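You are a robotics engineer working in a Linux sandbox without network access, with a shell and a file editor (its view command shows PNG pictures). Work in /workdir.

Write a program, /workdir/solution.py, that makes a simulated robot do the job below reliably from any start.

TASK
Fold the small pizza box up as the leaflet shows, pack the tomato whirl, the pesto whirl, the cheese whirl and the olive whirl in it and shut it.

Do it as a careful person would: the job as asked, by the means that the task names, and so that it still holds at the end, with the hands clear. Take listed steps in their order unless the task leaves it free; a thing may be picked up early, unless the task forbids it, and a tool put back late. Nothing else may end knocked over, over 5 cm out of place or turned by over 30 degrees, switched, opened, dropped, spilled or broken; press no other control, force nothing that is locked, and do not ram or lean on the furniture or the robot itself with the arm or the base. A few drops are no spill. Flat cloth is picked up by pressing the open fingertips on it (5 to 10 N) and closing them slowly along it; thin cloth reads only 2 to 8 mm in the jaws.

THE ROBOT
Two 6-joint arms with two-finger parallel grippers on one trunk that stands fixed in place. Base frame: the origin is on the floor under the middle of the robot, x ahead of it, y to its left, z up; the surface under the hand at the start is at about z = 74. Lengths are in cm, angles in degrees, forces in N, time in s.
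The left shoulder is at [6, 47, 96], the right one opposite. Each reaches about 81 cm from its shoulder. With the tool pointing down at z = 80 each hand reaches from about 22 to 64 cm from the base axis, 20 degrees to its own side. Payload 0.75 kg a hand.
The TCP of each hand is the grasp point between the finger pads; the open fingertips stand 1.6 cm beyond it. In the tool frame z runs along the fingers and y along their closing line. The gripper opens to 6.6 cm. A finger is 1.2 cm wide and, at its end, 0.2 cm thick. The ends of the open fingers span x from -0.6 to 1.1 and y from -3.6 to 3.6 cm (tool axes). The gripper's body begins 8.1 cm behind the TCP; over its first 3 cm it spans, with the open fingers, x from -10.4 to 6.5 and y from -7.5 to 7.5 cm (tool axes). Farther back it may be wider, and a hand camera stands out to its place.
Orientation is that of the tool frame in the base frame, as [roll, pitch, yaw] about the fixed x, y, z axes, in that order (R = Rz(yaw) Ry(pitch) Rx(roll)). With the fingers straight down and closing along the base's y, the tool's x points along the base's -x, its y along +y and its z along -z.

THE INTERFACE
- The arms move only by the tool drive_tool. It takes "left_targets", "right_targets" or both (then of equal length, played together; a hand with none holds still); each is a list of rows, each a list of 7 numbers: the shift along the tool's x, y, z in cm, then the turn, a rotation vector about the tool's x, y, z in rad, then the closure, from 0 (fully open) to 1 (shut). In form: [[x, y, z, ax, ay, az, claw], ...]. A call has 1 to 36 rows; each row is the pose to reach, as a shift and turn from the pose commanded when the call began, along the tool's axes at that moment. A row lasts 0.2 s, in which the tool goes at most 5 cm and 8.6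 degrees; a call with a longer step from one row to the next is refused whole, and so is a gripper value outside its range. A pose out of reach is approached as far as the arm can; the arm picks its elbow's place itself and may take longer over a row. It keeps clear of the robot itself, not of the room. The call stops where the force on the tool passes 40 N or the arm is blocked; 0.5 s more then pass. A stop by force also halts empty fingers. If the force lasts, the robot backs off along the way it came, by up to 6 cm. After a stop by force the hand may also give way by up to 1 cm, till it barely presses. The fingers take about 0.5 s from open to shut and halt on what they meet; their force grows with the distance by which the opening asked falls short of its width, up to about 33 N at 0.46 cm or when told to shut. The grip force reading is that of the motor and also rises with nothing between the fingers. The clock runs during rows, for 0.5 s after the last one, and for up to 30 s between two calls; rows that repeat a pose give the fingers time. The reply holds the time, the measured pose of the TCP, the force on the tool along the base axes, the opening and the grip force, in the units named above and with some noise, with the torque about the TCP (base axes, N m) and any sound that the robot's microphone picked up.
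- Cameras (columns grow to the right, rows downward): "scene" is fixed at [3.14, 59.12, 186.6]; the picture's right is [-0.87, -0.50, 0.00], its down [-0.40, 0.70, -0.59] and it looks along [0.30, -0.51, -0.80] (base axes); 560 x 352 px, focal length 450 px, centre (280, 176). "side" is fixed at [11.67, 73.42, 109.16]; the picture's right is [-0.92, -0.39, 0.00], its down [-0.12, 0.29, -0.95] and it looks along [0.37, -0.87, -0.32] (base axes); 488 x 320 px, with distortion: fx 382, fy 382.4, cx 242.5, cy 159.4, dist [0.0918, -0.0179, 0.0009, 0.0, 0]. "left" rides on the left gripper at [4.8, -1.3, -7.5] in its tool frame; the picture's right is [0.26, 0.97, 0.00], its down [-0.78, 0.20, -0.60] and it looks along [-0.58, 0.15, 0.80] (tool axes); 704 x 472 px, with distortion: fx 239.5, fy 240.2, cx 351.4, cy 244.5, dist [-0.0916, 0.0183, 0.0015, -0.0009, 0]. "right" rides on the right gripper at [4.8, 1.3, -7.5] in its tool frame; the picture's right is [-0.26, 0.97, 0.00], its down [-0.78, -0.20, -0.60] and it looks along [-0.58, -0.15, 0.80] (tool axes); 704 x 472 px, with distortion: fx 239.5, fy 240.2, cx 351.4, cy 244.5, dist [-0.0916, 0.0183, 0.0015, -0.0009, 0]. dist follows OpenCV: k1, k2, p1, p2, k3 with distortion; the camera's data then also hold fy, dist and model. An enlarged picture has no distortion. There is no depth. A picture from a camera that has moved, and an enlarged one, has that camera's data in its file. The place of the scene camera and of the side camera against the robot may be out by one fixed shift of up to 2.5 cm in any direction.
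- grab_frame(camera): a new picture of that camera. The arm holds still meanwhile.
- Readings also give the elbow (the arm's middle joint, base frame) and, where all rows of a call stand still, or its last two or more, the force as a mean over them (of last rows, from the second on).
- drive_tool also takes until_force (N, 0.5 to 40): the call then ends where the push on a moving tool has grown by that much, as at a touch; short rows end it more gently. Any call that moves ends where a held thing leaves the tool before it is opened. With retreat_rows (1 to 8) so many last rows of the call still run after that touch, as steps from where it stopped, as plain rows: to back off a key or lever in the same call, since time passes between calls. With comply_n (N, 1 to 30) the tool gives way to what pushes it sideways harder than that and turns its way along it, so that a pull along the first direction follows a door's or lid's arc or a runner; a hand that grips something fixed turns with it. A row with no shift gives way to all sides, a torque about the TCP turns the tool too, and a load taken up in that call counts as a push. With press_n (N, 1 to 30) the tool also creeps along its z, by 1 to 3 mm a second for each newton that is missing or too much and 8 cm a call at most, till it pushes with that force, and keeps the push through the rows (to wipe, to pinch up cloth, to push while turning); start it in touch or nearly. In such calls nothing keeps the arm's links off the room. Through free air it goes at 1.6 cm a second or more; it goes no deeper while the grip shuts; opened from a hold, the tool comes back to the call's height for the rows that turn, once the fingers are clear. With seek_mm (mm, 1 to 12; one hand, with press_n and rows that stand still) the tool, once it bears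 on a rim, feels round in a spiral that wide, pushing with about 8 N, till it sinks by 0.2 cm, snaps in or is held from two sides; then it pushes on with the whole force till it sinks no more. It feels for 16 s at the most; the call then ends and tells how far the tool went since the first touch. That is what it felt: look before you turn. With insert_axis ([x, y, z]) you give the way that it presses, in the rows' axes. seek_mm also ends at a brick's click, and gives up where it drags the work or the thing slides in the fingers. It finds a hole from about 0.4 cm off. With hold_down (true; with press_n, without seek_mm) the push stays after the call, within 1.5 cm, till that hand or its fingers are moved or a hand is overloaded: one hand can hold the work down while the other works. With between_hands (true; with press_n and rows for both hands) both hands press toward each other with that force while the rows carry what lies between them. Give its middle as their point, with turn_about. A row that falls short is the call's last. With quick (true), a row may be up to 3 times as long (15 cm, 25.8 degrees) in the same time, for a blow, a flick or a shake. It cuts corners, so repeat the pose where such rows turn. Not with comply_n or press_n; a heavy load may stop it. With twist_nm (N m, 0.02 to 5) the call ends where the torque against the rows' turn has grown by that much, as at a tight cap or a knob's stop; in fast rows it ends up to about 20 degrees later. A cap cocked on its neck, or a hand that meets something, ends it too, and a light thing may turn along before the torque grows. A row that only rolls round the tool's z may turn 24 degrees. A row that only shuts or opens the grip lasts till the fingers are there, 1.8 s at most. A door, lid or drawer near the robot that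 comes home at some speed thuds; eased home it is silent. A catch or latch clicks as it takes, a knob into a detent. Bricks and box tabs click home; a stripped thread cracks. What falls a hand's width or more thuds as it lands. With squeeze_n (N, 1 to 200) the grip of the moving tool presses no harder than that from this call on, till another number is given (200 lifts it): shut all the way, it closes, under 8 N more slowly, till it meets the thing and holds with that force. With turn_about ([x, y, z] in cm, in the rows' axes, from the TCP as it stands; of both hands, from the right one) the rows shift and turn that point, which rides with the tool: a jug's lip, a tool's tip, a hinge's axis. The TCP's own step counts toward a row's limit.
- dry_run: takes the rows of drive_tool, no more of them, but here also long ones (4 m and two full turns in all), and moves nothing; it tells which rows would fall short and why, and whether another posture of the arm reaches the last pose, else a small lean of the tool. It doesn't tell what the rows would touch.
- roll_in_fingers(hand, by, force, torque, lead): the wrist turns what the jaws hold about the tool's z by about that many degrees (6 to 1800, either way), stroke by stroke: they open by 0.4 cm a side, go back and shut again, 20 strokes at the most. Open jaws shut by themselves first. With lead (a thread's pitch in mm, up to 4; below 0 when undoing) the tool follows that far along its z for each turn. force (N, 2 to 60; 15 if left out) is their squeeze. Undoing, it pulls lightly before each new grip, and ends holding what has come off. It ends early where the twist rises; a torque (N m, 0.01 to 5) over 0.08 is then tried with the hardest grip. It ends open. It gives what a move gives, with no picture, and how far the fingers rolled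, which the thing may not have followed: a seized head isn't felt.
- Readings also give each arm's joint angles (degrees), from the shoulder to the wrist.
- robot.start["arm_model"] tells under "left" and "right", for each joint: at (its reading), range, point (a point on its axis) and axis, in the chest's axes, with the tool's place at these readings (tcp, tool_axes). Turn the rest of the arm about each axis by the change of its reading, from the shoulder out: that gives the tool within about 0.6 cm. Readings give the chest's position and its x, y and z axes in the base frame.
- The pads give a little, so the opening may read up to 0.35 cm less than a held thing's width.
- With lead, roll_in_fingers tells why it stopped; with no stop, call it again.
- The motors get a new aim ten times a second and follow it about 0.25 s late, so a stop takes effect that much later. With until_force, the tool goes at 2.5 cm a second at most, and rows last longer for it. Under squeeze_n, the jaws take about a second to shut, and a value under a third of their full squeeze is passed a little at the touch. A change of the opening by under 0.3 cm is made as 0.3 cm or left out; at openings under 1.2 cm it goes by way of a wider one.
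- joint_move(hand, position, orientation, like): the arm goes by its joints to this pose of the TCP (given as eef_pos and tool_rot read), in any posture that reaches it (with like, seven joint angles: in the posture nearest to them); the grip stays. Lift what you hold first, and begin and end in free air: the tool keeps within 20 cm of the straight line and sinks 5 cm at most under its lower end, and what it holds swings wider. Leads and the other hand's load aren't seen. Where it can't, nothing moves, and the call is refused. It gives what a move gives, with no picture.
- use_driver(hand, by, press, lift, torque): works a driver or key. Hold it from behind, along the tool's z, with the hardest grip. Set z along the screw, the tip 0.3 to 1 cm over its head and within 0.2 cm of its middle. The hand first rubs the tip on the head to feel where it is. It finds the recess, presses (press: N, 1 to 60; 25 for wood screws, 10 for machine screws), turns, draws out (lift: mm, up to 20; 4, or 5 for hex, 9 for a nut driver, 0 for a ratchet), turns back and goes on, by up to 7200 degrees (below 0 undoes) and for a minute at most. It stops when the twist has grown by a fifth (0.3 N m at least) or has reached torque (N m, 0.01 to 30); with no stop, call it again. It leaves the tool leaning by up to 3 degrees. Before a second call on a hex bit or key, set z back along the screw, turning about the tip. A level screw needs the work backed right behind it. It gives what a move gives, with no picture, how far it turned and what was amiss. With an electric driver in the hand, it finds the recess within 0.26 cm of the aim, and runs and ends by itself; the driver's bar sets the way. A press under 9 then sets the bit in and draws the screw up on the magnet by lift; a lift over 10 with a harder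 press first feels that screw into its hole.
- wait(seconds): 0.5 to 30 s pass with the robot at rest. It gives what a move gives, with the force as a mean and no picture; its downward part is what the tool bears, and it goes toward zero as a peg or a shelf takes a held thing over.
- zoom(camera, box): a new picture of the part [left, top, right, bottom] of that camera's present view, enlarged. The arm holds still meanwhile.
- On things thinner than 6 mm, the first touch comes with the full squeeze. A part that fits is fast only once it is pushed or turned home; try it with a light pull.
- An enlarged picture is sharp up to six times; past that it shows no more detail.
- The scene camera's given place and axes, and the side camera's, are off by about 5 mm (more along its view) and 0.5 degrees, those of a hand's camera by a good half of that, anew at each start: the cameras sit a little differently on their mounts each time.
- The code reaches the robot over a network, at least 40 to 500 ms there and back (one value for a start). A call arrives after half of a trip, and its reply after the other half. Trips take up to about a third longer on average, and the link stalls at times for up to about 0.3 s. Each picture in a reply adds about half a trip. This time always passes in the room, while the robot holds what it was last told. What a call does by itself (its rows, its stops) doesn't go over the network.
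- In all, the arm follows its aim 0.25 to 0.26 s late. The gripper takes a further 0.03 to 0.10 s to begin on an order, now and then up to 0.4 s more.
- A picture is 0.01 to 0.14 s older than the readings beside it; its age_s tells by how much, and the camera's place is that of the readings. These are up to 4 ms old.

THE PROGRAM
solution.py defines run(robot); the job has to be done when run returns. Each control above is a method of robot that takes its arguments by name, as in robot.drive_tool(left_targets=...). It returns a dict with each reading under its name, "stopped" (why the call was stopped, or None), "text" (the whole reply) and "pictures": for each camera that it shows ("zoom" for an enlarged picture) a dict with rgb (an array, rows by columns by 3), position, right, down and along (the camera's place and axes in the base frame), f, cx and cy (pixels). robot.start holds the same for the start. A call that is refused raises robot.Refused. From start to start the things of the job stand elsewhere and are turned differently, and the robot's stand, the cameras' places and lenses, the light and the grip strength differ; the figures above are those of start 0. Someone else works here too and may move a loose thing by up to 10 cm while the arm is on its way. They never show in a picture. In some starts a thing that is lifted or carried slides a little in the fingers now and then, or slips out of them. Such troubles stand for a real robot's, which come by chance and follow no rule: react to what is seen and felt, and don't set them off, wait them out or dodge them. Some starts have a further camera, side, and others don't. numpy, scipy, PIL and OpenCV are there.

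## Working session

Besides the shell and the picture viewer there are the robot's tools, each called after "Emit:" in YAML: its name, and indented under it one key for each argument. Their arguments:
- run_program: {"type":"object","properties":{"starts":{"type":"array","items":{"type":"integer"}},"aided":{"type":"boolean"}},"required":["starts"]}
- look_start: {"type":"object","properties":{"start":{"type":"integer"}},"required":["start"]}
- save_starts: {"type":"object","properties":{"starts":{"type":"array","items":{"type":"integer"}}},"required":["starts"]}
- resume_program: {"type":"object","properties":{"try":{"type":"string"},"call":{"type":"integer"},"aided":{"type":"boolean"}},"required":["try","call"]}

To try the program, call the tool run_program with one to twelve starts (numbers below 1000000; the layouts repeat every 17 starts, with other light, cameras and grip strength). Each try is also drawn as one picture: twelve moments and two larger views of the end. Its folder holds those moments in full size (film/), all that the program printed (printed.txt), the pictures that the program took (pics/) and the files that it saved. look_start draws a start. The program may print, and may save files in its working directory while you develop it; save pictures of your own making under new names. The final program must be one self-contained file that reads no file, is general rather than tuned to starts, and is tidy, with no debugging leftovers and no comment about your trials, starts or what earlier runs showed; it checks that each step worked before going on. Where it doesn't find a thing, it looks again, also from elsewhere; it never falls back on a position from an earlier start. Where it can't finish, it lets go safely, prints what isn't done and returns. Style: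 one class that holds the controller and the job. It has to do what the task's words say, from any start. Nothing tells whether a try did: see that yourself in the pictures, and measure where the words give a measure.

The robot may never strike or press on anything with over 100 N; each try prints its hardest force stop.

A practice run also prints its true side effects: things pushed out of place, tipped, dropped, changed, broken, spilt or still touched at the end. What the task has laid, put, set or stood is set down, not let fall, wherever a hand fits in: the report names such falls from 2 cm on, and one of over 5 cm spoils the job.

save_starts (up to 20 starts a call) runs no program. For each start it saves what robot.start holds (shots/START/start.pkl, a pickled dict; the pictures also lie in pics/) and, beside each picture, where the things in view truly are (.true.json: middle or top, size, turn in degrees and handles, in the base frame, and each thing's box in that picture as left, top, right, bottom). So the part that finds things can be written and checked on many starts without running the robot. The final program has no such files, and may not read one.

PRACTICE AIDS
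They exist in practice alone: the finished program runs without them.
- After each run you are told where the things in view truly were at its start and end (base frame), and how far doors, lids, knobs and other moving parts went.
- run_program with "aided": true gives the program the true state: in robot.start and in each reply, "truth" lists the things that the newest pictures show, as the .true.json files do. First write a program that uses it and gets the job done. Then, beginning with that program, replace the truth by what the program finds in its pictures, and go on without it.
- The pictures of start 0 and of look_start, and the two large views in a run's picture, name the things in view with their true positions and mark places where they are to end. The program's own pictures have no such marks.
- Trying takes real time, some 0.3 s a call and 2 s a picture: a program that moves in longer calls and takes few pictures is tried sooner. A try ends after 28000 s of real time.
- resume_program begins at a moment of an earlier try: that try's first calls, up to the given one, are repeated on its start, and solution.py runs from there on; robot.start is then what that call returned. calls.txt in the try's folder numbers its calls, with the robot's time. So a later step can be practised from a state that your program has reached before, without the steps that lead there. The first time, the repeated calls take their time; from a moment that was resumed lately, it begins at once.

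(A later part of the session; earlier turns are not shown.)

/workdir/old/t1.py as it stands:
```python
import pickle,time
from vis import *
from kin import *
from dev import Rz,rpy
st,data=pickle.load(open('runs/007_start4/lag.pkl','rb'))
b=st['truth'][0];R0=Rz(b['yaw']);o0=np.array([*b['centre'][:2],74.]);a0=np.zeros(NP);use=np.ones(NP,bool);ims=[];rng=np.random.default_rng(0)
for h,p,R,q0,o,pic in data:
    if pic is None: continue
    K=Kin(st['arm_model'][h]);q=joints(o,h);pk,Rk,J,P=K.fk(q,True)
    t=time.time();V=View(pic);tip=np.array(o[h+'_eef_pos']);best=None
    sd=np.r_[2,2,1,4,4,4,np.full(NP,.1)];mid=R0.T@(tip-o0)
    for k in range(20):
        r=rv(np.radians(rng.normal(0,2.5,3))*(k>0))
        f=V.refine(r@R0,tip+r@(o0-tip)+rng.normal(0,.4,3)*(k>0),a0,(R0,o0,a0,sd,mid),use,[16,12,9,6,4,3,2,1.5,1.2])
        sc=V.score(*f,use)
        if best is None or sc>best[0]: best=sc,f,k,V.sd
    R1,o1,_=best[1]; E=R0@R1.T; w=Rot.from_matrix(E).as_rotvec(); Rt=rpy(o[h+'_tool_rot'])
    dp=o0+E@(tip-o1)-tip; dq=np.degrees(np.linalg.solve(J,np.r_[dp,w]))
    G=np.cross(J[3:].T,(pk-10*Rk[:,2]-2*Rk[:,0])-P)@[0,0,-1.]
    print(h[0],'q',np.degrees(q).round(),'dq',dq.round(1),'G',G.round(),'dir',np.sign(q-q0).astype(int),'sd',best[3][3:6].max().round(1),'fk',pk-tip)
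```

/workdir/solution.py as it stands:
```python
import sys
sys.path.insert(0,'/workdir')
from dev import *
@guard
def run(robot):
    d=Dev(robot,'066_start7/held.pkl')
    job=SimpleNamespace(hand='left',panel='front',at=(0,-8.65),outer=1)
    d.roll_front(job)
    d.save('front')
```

```bash
cd /workdir && sed -n 250,300p p4_job.py
```

```text
            self.move(hand, self.outer_tip(job, *point, -10), step=0.6)
            self.note('up', hand)
        self.snap('top',self.spot(0,-10,5),9)
        self.move(hand, self.outer_tip(job, -4, 9, -10), self.outer_tip(job, -8, 10, -10), self.outer_tip(job, -9, 14, -10))
        for name, angle in (("front", 35), ("top", 15), ("inner", 15)):
            self.expect(name, angle, 15)
        self.disturb()

    def astride(self, job, inner, outer, push=(0, 0), rest=0):
        """The hand with its two fingertips at these places, each given as (inside the crease, height)."""
        inward, up = np.subtract(inner, outer)
        goal = self.outer_tip(job, *outer, -np.degrees(np.arctan2(up, inward)), np.hypot(inward, up), push, rest)
        goal.finger = 0
        return goal

    def rolling(self, job, reach, front, top, inner, clear=0.0, press=0.0):
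        """One fingertip on the outside of the inner wall and the other behind the front wall, at these angles."""
        upper = self.on_strip(reach, front, top, inner) - [clear, 0]
        height = min(3.6 * np.sin(np.radians(front)), upper[1])
        inside = min(-height / np.tan(np.radians(front)) - 0.2, upper[0] - 0.47 * (upper[1] - height))
        return self.astride(job, upper, (inside, height), (0, press))

    def roll_front(self, job):
        """Push the inner wall over with one finger, prop the front wall with the other, and pinch them together."""
        hand, (front, top, inner) = job.hand, (self.angle(name) for name in ("front", "top", "inner"))
        start = self.rolling(job, 2.5, front, top, inner, 2)
        self.settle(hand, start.tip + 3 * UP, start.frame, start.gap)
        path = [start] + [self.rolling(job, reach, max(wall, front), max(ridge, top), max(skirt, inner), 0, press)
                          for reach, wall, ridge, skirt, press in ((2.5, 0, 0, 0, 0), (2.5, 55, 45, 0, 0), (2.5, 75, 55, 0, 0), (2.5, 88, 60, 0, 1),
                                                                   (2.6, 90, 78, 0, 3), (2.7, 90, 92, 18, 4), (3, 90, 92, 35, 4), (3.4, 90, 92, 52, 3))]
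        for goal in path + [self.astride(job, (2.9, 1), (-0.9, 1.7), (0, 3))]:
            ok = self.move(hand, goal, step=0.6, turn=3)
            self.note('over', hand)
            if not ok:
                return
        for inside, roll in zip(np.linspace(2.6, 0.8, 7), np.linspace(11, 0, 7)):
            height = 1 + 0.3 * (2.6 - inside)
            width = (inside + 0.15) * np.cos(np.radians(roll)) + (5.25 - height) * np.sin(np.radians(max(roll, 0)))
            self.move(hand, self.jaws(job, inside, roll, width, height, gap=width - 0.3), hold=2)
            self.note('in', hand)
        self.move(hand, self.goal(gap=0), hold=3, squeeze_n=8)
        self.note('pinch', hand)
        self.save('pinch')
        for height, press in ((1.5, 5), (1.3, 10), (1, 14), (0.7, 16), (0.5, 16)):
            self.move(hand, self.jaws(job, 0.8, 0, 0.9, height, press, 0), hold=2)
            self.note('slide', hand)
        self.arms[hand].gap = self.opening(hand)
        self.move(hand, self.astride(job, (2, 1), (-1, 1), rest=2), self.astride(job, (2, 10), (-1, 10)), squeeze_n=200)
        self.note('free', hand)

    def on_strip(self, reach, front, top, inner):
```

```bash
cd /workdir && for r in 039 040 042 054 064 066 067 059 060 062 063; do echo "== $r"; cat runs/${r}_*/solution.py | grep -v '^from\|^@\|^import' | head -50; done; cat lg lg2 mont.py
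```

```text
== 039
sys.path.insert(0,'/workdir')
def run(robot):
    d=Dev(robot,'036_start7/drag.pkl')
    for side,k in list(SIDES.items()):
        job=SimpleNamespace(hand='left',panel=side+' side',creases=[side+' side'],at=(8.15*k,-2),outer=-k,width=5.1,home=(40,17))
        d.fold(job,75,147)
    d.drag('left',(39,16),180)
    d.save('sides')
    d.pin('right',(0,22),180)
    d.save('pin')
    for side in SIDES:
        d.fold_ear('left',side,-1,152)
    d.hover('left',lambda:d.goal(d.spot(0,-10,12),d.pointing(d.facing('left')),OPEN))
    d.save('ears'); d.snap('ears',r=14)
== 040
sys.path.insert(0,'/workdir')
def run(robot):
    d=Dev(robot,'039_start7/ears.pkl')
    d.lift('right')
    d.settle('left',d.spot(0,-16,12),d.pointing(d.yaw+180))
    d.pin('right',(0,4.5),90,30,-90)
    d.save('pin2'); d.snap('a',r=14)
    job=SimpleNamespace(hand='left',panel='front',at=(0,-8.65),outer=1)
    print(d.rotvec(d.jaws(job,0,0,OPEN).frame@DOWN.T))
    d.raise_front(job)
    d.look('left')
    d.save('raised'); d.snap('b',r=14)
== 042
sys.path.insert(0,'/workdir')
def run(robot):
    d=Dev(robot,'040_start7/pin2.pkl')
    job=SimpleNamespace(hand='left',panel='front',at=(0,-8.65),outer=1)
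    d.hover('left', lambda: d.outer_tip(job, -11.7, 8, -6))
    d.curl_front(job)
    d.hover('left', lambda: d.outer_tip(job, -11.7, 8, -6))
    print(d.strip_edge())
    d.save('curl')
    d.raise_front(job)
    d.look('left')
    d.save('raised'); d.snap('b',r=14)
== 054
sys.path.insert(0,'/workdir')
def run(robot):
    d=Dev(robot,'053_start7/front.pkl')
    for n,a in (('front',90),('top',80),('inner',100),('left side',89),('right side',89),('left front ear',90),('right front ear',90)): d.expect(n,a,1)
    d.disturb()
    d.hover('left',lambda:d.goal(d.spot(0,-8.1,12),d.pointing(d.facing('left')),OPEN))
    d.settle('left',d.spot(0,-8.1,6.5))
    d.move('left',d.goal(d.spot(0,-8.1,5.6)),step=0.4); d.note('on','left')
    for f in (5,10,15,20,25,30):
        d.move('left',d.goal(d.spot(0,-8.1,5.4),push=-f*UP),hold=2); d.note('push','left')
    d.lift('left',7); d.note('free','left')
    d.look('left')
    d.save('seated')
== 064
sys.path.insert(0,'/workdir')
def run(robot):
    d=Dev(robot,'042_start7/raised.pkl')
    job=SimpleNamespace(hand='left',panel='front',at=(0,-8.65),outer=1)
    for n,a in (('front',26),('top',30),('inner',13)): d.expect(n,a,3)
    d.stand_front(job)
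    d.save('stood')
    d.lift('right')
    d.settle('right',np.array([36,-14,90.]))
    d.shift((38,18),180,'side')
    d.pin('right',(0,26),180,15,-90)
    for side in SIDES: d.fold_ear('left',side,1,156)
    d.lift('right')
    d.hover('left',lambda:d.outer_tip(job,-7,12,-25))
    d.save('bears')
    d.hold_sides()
    d.snap('a',d.spot(0,5,4),14)
    d.look('left')
    d.save('held')
== 066
sys.path.insert(0,'/workdir')
def run(robot):
    d=Dev(robot,'064_start7/bears.pkl')
    job=SimpleNamespace(hand='left',panel='front',at=(0,-8.65),outer=1)
    d.expect('front',40,3); d.hold_sides()
    d.save('held')
    d.roll_front(job)
    d.save('front')
== 067
sys.path.insert(0,'/workdir')
def run(robot):
    d=Dev(robot,'066_start7/held.pkl')
    job=SimpleNamespace(hand='left',panel='front',at=(0,-8.65),outer=1)
    d.roll_front(job)
    d.save('front')
== 059
sys.path.insert(0,'/workdir')
def job_for(d,panel,at):
    job=SimpleNamespace(hand='right',panel=panel,creases=[panel],at=at,outer=1,width=4.3,home=None)
    job.outer=min((1,-1),key=lambda o:(setattr(job,'outer',o),d.strain('right',[d.jaws(job,2,r,OPEN) for r in (0,20,46)]))[1])
    print('outer',job.outer); return job
def run(robot):
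    d=Dev(robot,'058_start7/pinched.pkl')
    d.disturb(2,4)
    d.shift((38,14),180)
    d.settle('left',np.array([38,32,92.]),d.pointing(0),OPEN)
    d.save('shifted')
    for side,k in SIDES.items():
        d.fold(job_for(d,side+' wing',(7.7*k,24)),84,166,most=30)
    d.save('wings')
    d.fold(job_for(d,'flap',(0,30.05)),60,135,most=30)
    d.save('flap')
    d.settle('right',np.array([32,-16,90.]))
    d.shift((37,9),180)
    d.pin('left',(0,2),90,30,90)
    d.save('pin')
    d.raise_back(65)
    d.look('right')
    d.save('back')
== 060
sys.path.insert(0,'/workdir')
def run(robot):
    d=Dev(robot,'059_start7/back.pkl')
    under=d.stand_lid()
    d.snap('a',d.spot(0,5,8),20)
    d.move('right',*[under(b) for b in (85,70,55,45)],under(30),step=1.5)
    d.note('rest','right')
    tip=d.pose('right')[0]
    d.move('right',d.goal(tip+d.way(0,5,0)),d.goal(tip+d.way(0,6,8)))
    d.note('free','right')
    d.expect('back',35,10); d.expect('lid',3,6)
    d.lift('left',10)
    d.look('left'); d.look('right')
    d.snap('b',d.spot(0,5,8),20)
    d.save('stood')
== 062
sys.path.insert(0,'/workdir')
def run(robot):
    d=Dev(robot,'060_start7/stood.pkl')
    d.shut()
    d.snap('a',d.spot(0,-3,6),12)
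    d.save('ajar')
    y,z=d.on_lid(16.3,90,d.angle('lid'))
    print(y,z)
    goal=d.before(y-5,z-1.8)
    d.settle('left',goal.tip,goal.frame)
    for p in ((y-2,z-2),(y-1.2,z-2.5),(-7.3,z-3)):
        d.move('left',d.before(*p),step=.7); d.note('flap','left')
    d.snap('b',d.spot(0,-3,6),12)
    for lid in (74,78,82):
        d.move('right',d.over_hinge(lid),step=.5); d.note('lid','right')
    d.snap('c',d.spot(0,-3,6),12)
    d.move('left',d.before(-11,z-1)); d.note('away','left')
    for lid in (86,90,94):
        d.move('right',d.over_hinge(lid),step=.5); d.note('lid','right')
    d.snap('d',d.spot(0,-3,6),12)
    d.save('down')
    d.lift('right'); d.note('free','right')
    d.robot.wait(seconds=5); d.note('free','right')
    d.snap('e',d.spot(0,-3,6),12)
== 063
sys.path.insert(0,'/workdir')
def run(robot):
    d=Dev(robot,'060_start7/stood.pkl')
    d.shift((35,5),180)
    d.settle('left',np.array([36,32,92.]),d.pointing(0),OPEN)
    d.save('placed')
    d.pack()
    d.save('packed')
#!/bin/sh
# show the log of the latest (or n-th last) run
d=$(ls -d /workdir/runs/*/ | tail -${1:-1} | head -1); echo $d; cut -c1-${2:-200} $d/log.txt
#!/bin/sh
./lg ${1:-1} 240 | sed 's/rs=89 //; s/ls=89 //; s/fr=\(89\|90\) *//; s/to=9[01] *//; s/in=\(8[89]\|90\) *//; s/[lr]fe=90 *//g; s/  */ /g; s/\[ /[/g'
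import sys,cv2,glob,numpy as np
d=sorted(glob.glob('/workdir/runs/*'))[-1] if sys.argv[1]=='-' else glob.glob('/workdir/runs/'+sys.argv[1]+'*')[0]
fs=[f for p in sys.argv[4:] for f in sorted(glob.glob(d+'/'+p))]
n=int(sys.argv[2]);w=int(sys.argv[3]);h=int(w*.65);ims=[]
for f in fs:
    im=cv2.resize(cv2.imread(f),(w,h),interpolation=cv2.INTER_AREA); cv2.putText(im,f.split('/')[-1][:-4],(4,14),0,.5,(0,255,255),1); ims.append(im)
ims+=[ims[0]*0]*(-len(ims)%n)
cv2.imwrite('/workdir/pics/m.png',np.vstack([np.hstack(ims[i:i+n]) for i in range(0,len(ims),n)])); print(d,len(fs))
```

```bash
cd /workdir && cat t1.py; echo ------; cat t3.py; echo ------; cat t4.py; ls runs/042_start7 runs/042_start7/pics | head -40; cat runs/042_start7/pics/*left.json | head -c 900; cp -r p?_*.py dev.py old/ 2>/dev/null; mkdir -p old/v2 && cp p?_*.py dev.py old/v2/
```

```text
from dev import *
ims=[]
for n in range(17):
    t=time.time(); d=Dev(Off(n)); d.dump=False; d.find_box(); v=d.prepare('left',d.reading['pictures']['left'])
    print('   ',n,d.arms['left'].mount,d.state[:6],round(time.time()-t,1)); ims.append(cv2.resize(d.draw(v,d.last_fit[0]),None,fx=.45,fy=.45,interpolation=cv2.INTER_AREA))
ims+=[ims[0]*0]*3
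cv2.imwrite('pics/m.png',np.vstack([np.hstack(ims[i:i+5]) for i in range(0,20,5)])[:,:,::-1])
------
from dev import *
for n in range(17):
    d=Dev(Off(n)); v=d.prepare('right',d.reading['pictures']['right']); d.arms['right'].mount=d.find_mount(v)[1]; v=d.prepare('right',d.reading['pictures']['right'])
    T=d.robot.T; W={k[:3]:np.array(t['centre']) for k,t in T.items() if 'whirl' in k}
    d.least=.2; t=time.time(); F=d.whirls(v,(45,-30),32); t=time.time()-t
    o=[]
    for f in F[:6]:
        k=min(W,key=lambda k:np.linalg.norm((W[k]-f.top)[:2])); e=np.linalg.norm((W[k]-f.top)[:2])
        o.append(f"{k} {f.score:.2f} r{f.red:.2f} l{f.light:.1f}" if e<4.2 else f"?{f.score:.2f}@{f.top[0]:.0f},{f.top[1]:.0f}")
    print(n,' | '.join(o))
print(t)
------
from dev import *
import json
ims=[]
for n in range(17):
    st=pickle.load(open(f'shots/{n}/start.pkl','rb')); p=st['pictures']['scene']
    xs=np.arange(85,5,-0.4); ys=np.arange(55,-55,-0.4)
    P=np.stack(np.broadcast_arrays(xs[:,None],ys[None],74.0),-1)-p['position']
    z=P@p['along']; u=p['cx']+p['f']*(P@p['right'])/z; v=p['cy']+p['f']*(P@p['down'])/z
    im=cv2.remap(p['rgb'],u.astype(np.float32),v.astype(np.float32),cv2.INTER_LINEAR)
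    for x in (20,30,40,50,60): im[int((85-x)/.4),::6]=(255,255,0)
    for y in (-40,-20,0,20,40): im[::6,int((55-y)/.4)]=(255,255,0)
    cv2.putText(im,str(n),(4,16),0,.6,(255,0,0),2); ims.append(im)
ims+=[ims[0]*0]*3
cv2.imwrite('pics/m.png',np.vstack([np.hstack(ims[i:i+5]) for i in range(0,20,5)])[:,:,::-1])
runs/042_start7:
b.png
calls.txt
curl.pkl
film
film.png
log.txt
pics
printed.txt
raised.pkl
solution.py
top.png
v211.jpg
v211.pk
v220.jpg
v220.pk
v234.jpg
v234.pk

runs/042_start7/pics:
255_left.json
255_left.png
264_left.json
264_left.png
276_side.json
276_side.png
277_zoom.json
277_zoom.png
279_left.json
279_left.png
280_zoom.json
280_zoom.png
{"position": [32.33, 31.75, 91.36], "right": [-0.3466, 0.9334, -0.0926], "down": [0.7495, 0.3349, 0.571], "along": [0.564, 0.1284, -0.8157], "f": 239.5, "cx": 351.4, "cy": 244.5, "fy": 240.2, "dist": [-0.0916, 0.0183, 0.0015, -0.0009, 0], "model": "radial", "age_s": 0.027}{"position": [32.36, 31.76, 91.53], "right": [-0.3516, 0.9314, -0.0938], "down": [0.7426, 0.3385, 0.5779], "along": [0.5701, 0.1336, -0.8107], "f": 239.5, "cx": 351.4, "cy": 244.5, "fy": 240.2, "dist": [-0.0916, 0.0183, 0.0015, -0.0009, 0], "model": "radial", "age_s": 0.05}{"position": [32.96, 29.49, 97.73], "right": [-0.3471, 0.9243, -0.1588], "down": [0.7433, 0.3743, 0.5544], "along": [0.5719, 0.0744, -0.817], "f": 239.5, "cx": 351.4, "cy": 244.5, "fy": 240.2, "dist": [-0.0916, 0.0183, 0.0015, -0.0009, 0], "model": "radial", "age_s": 0.023}
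```

```bash
cd /workdir && ./lg2 1 | head -60; cut -c1-170 runs/059_start7/log.txt | grep -v 'roll r\|down r\|shut r' | sed 's/rs=89 //; s/ls=89 //; s/fr=\(89\|90\) *//; s/to=9[01] *//; s/in=\(8[89]\|90\) *//; s/[lr]fe=90 *//g; s/  */ /g; s/\[ /[/g' | grep look | head -30
```

```text
/workdir/runs/067_start7/
 298 over l at [-0.03 -16.34 4.32] err [-0.03 -0.09 -0.05] w 4.7/4.7 gf 0 F [-9 0 7] | 38.9,16.8,186 rbe=73 rs=92 rfe=88 lbe=77 fr=36 to=28 lfe=84 in=12
 299 over l at [-0.05 -14.34 4.21] err [-0.05 -0.09 -0.16] w 4.7/4.7 gf 0 F [6 2 -2] | 39.0,16.8,186 rbe=73 rs=92 rfe=88 lbe=77 fr=41 to=29 lfe=85 in=13
 300 over l at [0.01 -11.61 5.21] err [0.01 -0.06 0.05] w 4.99/4.9 gf 0 F [5 1 -9] | 39.0,16.8,186 rbe=73 rs=92 rfe=89 lbe=77 fr=62 to=33 lfe=87 in=13
 301 over l at [-0.07 -8.75 5.37] err [-0.07 -0.1 0.03] w 4.39/4.3 gf 0 F [-4 3 -8] | 39.0,16.8,186 rbe=73 rs=92 rfe=89 lbe=77 fr=82 to=39 lfe=89 in=15
 302 over l at [-0.05 -7.58 5.18] err [-0.05 -0.17 0.13] w 4.39/4.3 gf 0 F [-4 3 -6] | 39.0,16.8,186 rbe=73 rs=92 lbe=77 to=50 in=18
 303 over l at [-0.21 -7.19 4.67] err [-0.21 -0.11 0.17] w 4.1/4.0 gf 0 F [-1 3 -2] | 39.0,16.8,186 rbe=73 rs=92 lbe=78 to=67 in=24
 304 over l at [-0.14 -7.15 4.16] err [-0.14 -0.07 0.14] w 3.8/3.6 gf 0 F [-9 8 9] | 39.0,16.8,186 rbe=74 rs=92 lbe=78 to=72 in=39
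 305 over l at [-0.05 -7.08 3.6 ] err [-0.05 0.06 0.06] w 3.52/3.4 gf 0 F [-8 6 6] | 39.0,16.8,186 rbe=74 rs=92 lbe=78 to=75 in=53
 306 over l at [0.01 -7.16 2.65] err [0.01 0.16 0.1 ] w 3.09/3.1 gf 0 F [4 -5 8] | 39.0,16.8,186 rbe=74 rs=92 lbe=78 to=78 in=66
 307 over l at [0.08 -7.6 1.43] err [0.08 0.05 0.08] w 3.84/3.9 gf 0 F [-9 7 6] | 39.0,16.8,186 rbe=74 rs=92 lbe=78 to=81 in=74
 308 in l at [0.09 -7.56 1.5 ] err [0.09 0.21 0.16] w 3.29/3.2 gf 0 F [-5 4 -4] | 39.0,16.8,186 rbe=74 rs=92 lbe=78 to=81 in=76
 309 in l at [0.06 -7.65 1.46] err [0.06 0.22 0.12] w 2.62/2.8 gf 1 F [10 -12 -6] | 39.0,16.8,186 1 rbe=75 rs=92 lbe=78 to=81 in=81
 310 in l at [0.07 -7.74 1.5 ] err [0.07 0.23 0.16] w 2.37/2.4 gf 2 F [11 -12 -6] | 39.0,16.8,186 1 rbe=75 rs=92 ba=2 lbe=78 to=81 in=84
 311 in l at [0.07 -7.75 1.6 ] err [0.07 0.31 0.22] w 2.04/1.9 gf 6 F [6 -8 -1] | 39.0,16.8,186 2 rbe=75 rs=92 ba=2 lbe=78 to=80 in=86
 312 in l at [0.05 -8.05 1.55] err [0.05 0.09 0.13] w 1.56/1.5 gf 5 F [12 -10 0] | 39.0,16.8,186 2 rbe=75 rs=92 ba=2 lbe=79 to=73 in=99
 !! 313 ['stopped in row 2 (left hand): the held thing left the tool; the commanded pose is now the measured one']
 314 in l at [-0.08 -8.29 1.59] err [-0.08 -0.06 0.12] w 1.0/1.1 gf 7 F [6 -4 -4] | 39.0,16.9,185 1 rbe=72 rs=92 lbe=77 to=69 in=109
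 315 in l at [-0.05 -8.36 1.47] err [-0.05 -0.04 -0.07] w 0.86/0.7 gf 14 F [11 -9 -1] | 39.0,17.0,186 rbe=72 rs=92 lbe=76 ls=88 to=72 in=108
 316 pinch l at [-0.03 -8.46 1.44] err [-0.03 -0.14 -0.1 ] w 0.86/0.0 gf 14 F [10 -8 0] | 39.0,17.0,186 rbe=72 rs=92 lbe=76 ls=88 to=72 in=108
SAVED pinch at call 316
 317 slide l at [0.03 -8.45 1.37] err [0.03 -0.15 -0.13] w 0.86/0.0 gf 14 F [0 0 10] | 39.0,17.0,186 rbe=72 rs=92 lbe=76 ls=88 to=72 in=108
 318 slide l at [0.04 -8.45 1.34] err [0.04 -0.15 0.04] w 0.86/0.0 gf 13 F [-2 0 16] | 39.0,17.0,186 rbe=72 rs=91 lbe=76 ls=88 to=73 in=107
 319 slide l at [0.26 -8.63 0.45] err [0.26 -0.33 -0.55] w 0.89/0.0 gf 8 F [3 -3 14] | 38.9,17.2,186 rbe=70 rs=91 lbe=74 to=77 in=104
 320 slide l at [0.26 -8.63 0.28] err [0.26 -0.33 -0.42] w 0.9/0.0 gf 8 F [6 -5 24] | 38.9,17.2,186 rbe=70 rs=91 lbe=74 to=77 in=103
 321 slide l at [0.23 -8.61 0.28] err [0.23 -0.31 -0.22] w 0.9/0.0 gf 8 F [2 -1 28] | 38.9,17.2,186 rbe=70 rs=91 lbe=74 to=77 in=103
 322 free l at [0. -8.16 10.13] err [0. -0.01 0.13] w 2.96/3.0 gf 0 F [-3 0 -8] | 38.9,17.1,186 rbe=70 rs=91 lbe=74 to=76 in=103
SAVED front at call 322
 358 look l ok 53/159 s2 box 38.0,22.1,183 err(0.4,-1.2,1) 
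 366 look r ok 61/146 s2 box 38.0,14.4,179 err(0.4,0.1,-0) 
 375 look r ok 58/149 s1 box 38.3,14.3,179 err(0.3,0.1,0) rw=27/28
 385 look r ok 55/146 s1 box 38.2,14.3,179 err(0.3,0.2,0) rw=55/56
 395 look r ok 58/143 s0 box 38.4,14.4,179 err(0.4,0.3,0) rw=63/64
 405 look r ok 54/137 s1 box 38.4,14.3,179 err(0.3,0.2,0) rw=88/86
 407 look r ok 35/102 s3 box 38.6,14.3,179 err(0.5,0.2,-0) lbe=104/94
 416 look r ok 28/98 s0 box 38.4,14.3,178 err(0.5,0.1,-1) lbe=104/94 lw=7/0~7
 426 look r ok 29/107 s1 box 38.0,14.4,177 err(0.6,0.1,0) lbe=103/94 lw=29/28
 437 look r ok 31/107 s1 box 37.8,14.3,177 err(0.5,-0.0,-0) lbe=103/93 lw=54/55
 446 look r ok 28/102 s0 box 38.0,14.3,177 err(0.7,0.0,-0) to=84/88 lbe=103/93 lw=69/70
 455 look r ok 32/99 s0 box 38.0,14.3,177 err(0.6,-0.1,-0) to=84/88 lbe=102/93 lw=85/88
 457 look r ok 24/43 s3 box 38.2,14.6,177 err(0.8,0.2,-0) to=84/88
 468 look r ok 22/55 s2 box 37.8,15.2,178 err(0.5,0.2,1) to=84/88 fl=30/29
 478 look r ok 20/55 s1 box 37.3,15.7,179 err(-0.1,0.6,2) to=84/88 fl=52/57
 487 look r ok 17/53 s1 box 37.2,15.8,179 err(-0.1,0.7,2) to=84/88 fl=66/72
 490 look l ok 63/152 s13 box 37.7,15.0,178 err(0.4,-0.1,1) to=83/88 fl=67/72 lbe=100/93
 496 look l ok 52/116 s1 box 36.8,9.1,180 err(0.3,0.2,1) to=83/88 fl=67/72 lbe=100/93
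 502 look r ok 40/159 s15 box 37.1,9.0,179 err(0.5,0.1,0) to=83/88 lbe=99/93
 513 look r ok 44/139 s5 box 37.2,9.0,179 err(0.7,0.0,0) to=83/88 ba=20/19 lbe=99/93
```

```bash
cd /workdir && for r in 041 042; do cut -c1-170 runs/${r}_start7/log.txt | sed 's/  */ /g; s/\[ /[/g; s/[rl]s=7[0-9] //g; s/[rl]fe=7[0-9] *//g'; done; grep -h 'shut l\|shut r' runs/039_start7/log.txt runs/059_start7/log.txt | cut -c1-100
```

```text
 211 look l ok 33/66 s1 box 38.9,15.5,186 err(0.3,-0.2,0) 
 213 edge l at [0.15 -16.33 0.22] err [0.15 -0.91 -0.12] w 6.6/6.6 gf 0 F [-15 16 17] | 38.6,15.7,186 
 214 up l at [0.14 -15.88 1.73] err [0.14 -0.65 -0.35] w 6.6/6.6 gf 0 F [-4 10 -8] | 38.6,15.7,186 fr=4 to=4 in=3
 215 up l at [0.11 -15.52 3.01] err [0.11 -0.6 -0.26] w 6.6/6.6 gf 0 F [-4 10 -9] | 38.6,15.6,186 fr=7 to=8 in=7
 216 up l at [0.14 -15.33 3.61] err [0.14 -0.66 -0.3 ] w 6.6/6.6 gf 0 F [-4 8 -8] | 38.6,15.6,186 fr=8 to=10 in=10
 219 up l at [0.05 -14.98 4.28] err [0.05 -0.6 -0.28] w 6.6/6.6 gf 0 F [-6 9 -8] | 38.6,15.6,186 fr=11 to=12 in=12
 221 up l at [0.07 -14.79 4.65] err [0.07 -0.7 -0.33] w 6.6/6.6 gf 0 F [-5 9 -8] | 38.6,15.6,186 fr=12 to=14 in=13
 223 up l at [-0.01 -13.83 5.26] err [-0.01 -0.04 -0.14] w 6.59/6.6 gf 0 F [-3 2 -9] | 38.6,15.6,186 
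 225 up l at [-0.02 -13.3 5.92] err [-0.02 0.05 -0.01] w 6.59/6.6 gf 0 F [-1 1 -9] | 38.6,15.6,186 
 226 up l at [0. -12.06 7.08] err [0. 0.04 -0. ] w 6.59/6.6 gf 0 F [-1 2 -9] | 38.6,15.6,186 
 227 up l at [0.02 -9.23 8.37] err [0.02 -0.04 -0.17] w 6.59/6.6 gf 0 F [-11 7 0] | 38.6,15.6,186 
 228 up l at [0.03 -6. 8.69] err [0.03 0.1 -0.07] w 6.59/6.6 gf 0 F [-10 8 0] | 38.6,15.6,186 
 230 look l ok 39/105 s6 box 39.0,15.4,186 err(0.4,-0.2,0) fr=0/1 to=11/-1~11 in=15/-1~10
SAVED raised at call 230
 211 look l ok 33/67 s1 box 38.9,15.5,186 err(0.3,-0.2,0) 
 213 curl l at [-0.3 -15.89 0.49] err [-0.3 0.32 0.15] w 6.6/6.6 gf 0 F [-15 18 4] | 38.7,15.6,186 
 214 curl l at [-0.28 -15.77 1.53] err [-0.28 0.34 0.13] w 6.6/6.6 gf 0 F [-2 15 -8] | 38.7,15.5,186 fr=2 to=4 in=4
 215 curl l at [-0.23 -15.41 2.64] err [-0.23 0.34 0.09] w 6.6/6.6 gf 0 F [-4 16 -7] | 38.7,15.5,186 to=12 in=12
 216 curl l at [0.05 -13.9 3.77] err [0.05 1.24 0.19] w 6.59/6.6 gf 0 F [-3 1 -8] | 38.7,15.5,186 in=2
 217 curl l at [0.28 -13.23 4.26] err [0.28 1.07 -0.19] w 6.59/6.6 gf 0 F [-3 2 -9] | 38.7,15.5,186 in=3
 220 look l ok 35/66 s1 box 39.0,15.3,186 err(0.3,-0.2,0) to=3/1~6 in=4/3~6
(np.float64(-10.82422748161629), np.float64(0.4962277076814843))
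SAVED curl at call 220
 222 up l at [0.01 -17.2 0.58] err [0.01 0.02 -0.09] w 6.59/6.6 gf 0 F [4 -2 5] | 38.7,15.5,186 in=3
 223 up l at [0.05 -16.09 0.51] err [0.05 -0.77 -0.16] w 6.6/6.6 gf 0 F [-14 14 9] | 38.7,15.5,186 in=3
 224 up l at [0.03 -15.68 2.17] err [0.03 -0.98 -0.4 ] w 6.6/6.6 gf 0 F [-6 13 -6] | 38.7,15.5,186 to=10 in=12
 225 up l at [-0.11 -13.99 4.61] err [-0.11 -0.39 0.04] w 6.6/6.6 gf 0 F [-5 7 -7] | 38.7,15.5,186 fr=4 to=24 in=26
 226 up l at [-0.14 -12.15 6.21] err [-0.14 -0.25 0.04] w 6.6/6.6 gf 1 F [-3 4 -7] | 38.7,15.5,186 fr=12 to=35 in=28
 227 up l at [-0.14 -10.15 7.4 ] err [-0.14 -0.25 0.03] w 6.6/6.6 gf 0 F [-2 6 -8] | 38.7,15.5,186 fr=22 to=45 in=28
 228 up l at [-0.09 -8.18 8.04] err [-0.09 -0.28 -0.13] w 6.6/6.6 gf 0 F [-11 10 2] | 38.7,15.5,186 fr=33 to=52 in=28
 229 up l at [-0.03 -6.12 8.26] err [-0.03 -0.22 -0.11] w 6.6/6.6 gf 0 F [-10 10 2] | 38.7,15.5,186 fr=47 to=56 in=27
 230 up l at [-0.08 -4.57 8.16] err [-0.08 -0.17 0.08] w 6.6/6.6 gf 0 F [-11 10 2] | 38.7,15.5,186 fr=57 to=60 in=27
 234 look l ok 14/68 s11 box 39.0,15.1,186 err(0.3,-0.4,0) fr=84/26 to=16/30~10 in=15/13~11
SAVED raised at call 234
   25 shut l at [ 9.77 -1.86  0.54] err [0.43 0.14 0.07] w 6.09/5.3 gf 7 F [-12   8  26] | 39.7,15.8
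   32 shut l at [ 9.93 -1.94  0.53] err [0.58 0.06 0.06] w 6.21/5.3 gf 8 F [-13   8  24] | 40.1,15.9
   41 shut l at [ 9.34 -1.97  0.35] err [-0.14  0.03  0.05] w 6.38/4.6 gf 7 F [ 1 -1 22] | 40.6,15.8
   52 shut l at [ 8.27 -2.24  0.36] err [-0.56 -0.24  0.06] w 4.9/4.6 gf 6 F [ 6 -3 18] | 40.5,15.8,
   82 shut l at [-9.67 -2.15  0.44] err [-0.33 -0.15 -0.03] w 6.53/5.3 gf 7 F [14 -7  9] | 40.6,15.7
   93 shut l at [-9.75 -1.93  0.25] err [ 0.05  0.07 -0.05] w 6.49/4.6 gf 7 F [ 1  0 18] | 40.2,15.7
   103 shut l at [-9.37 -1.94  0.24] err [ 0.08  0.06 -0.06] w 6.32/4.6 gf 6 F [ 1  0 22] | 39.9,15.
   113 shut l at [-8.16 -1.93  0.22] err [ 0.55  0.07 -0.08] w 5.31/4.6 gf 6 F [ 0 -2 26] | 39.8,15.
   369 shut r at [ 8.64 23.87  0.55] err [ 0.55 -0.13  0.08] w 6.08/5.3 gf 7 F [-10  -9  22] | 37.7,
   379 shut r at [ 7.99 24.07  0.42] err [-0.25  0.07  0.12] w 6.29/4.6 gf 7 F [ 4  6 20] | 37.9,14.
   411 shut r at [-8.44 24.2   0.54] err [-0.35  0.2   0.06] w 6.52/5.3 gf 7 F [14 10 10] | 38.0,14.
   420 shut r at [-8.51 24.21  0.59] err [-0.45  0.21  0.11] w 6.47/5.3 gf 8 F [13 10 10] | 37.8,14.
   431 shut r at [-8.31 24.23  0.42] err [-0.13  0.23  0.12] w 6.14/4.6 gf 6 F [ 5  3 26] | 37.4,14.
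   462 shut r at [-0.22 30.92  0.67] err [-0.22  0.48  0.2 ] w 6.23/5.3 gf 8 F [ -7 -12  26] | 37.4,
   472 shut r at [-0.07 30.31  0.5 ] err [-0.07 -0.16  0.2 ] w 6.18/4.6 gf 6 F [ 0  1 22] | 37.4,15.
```

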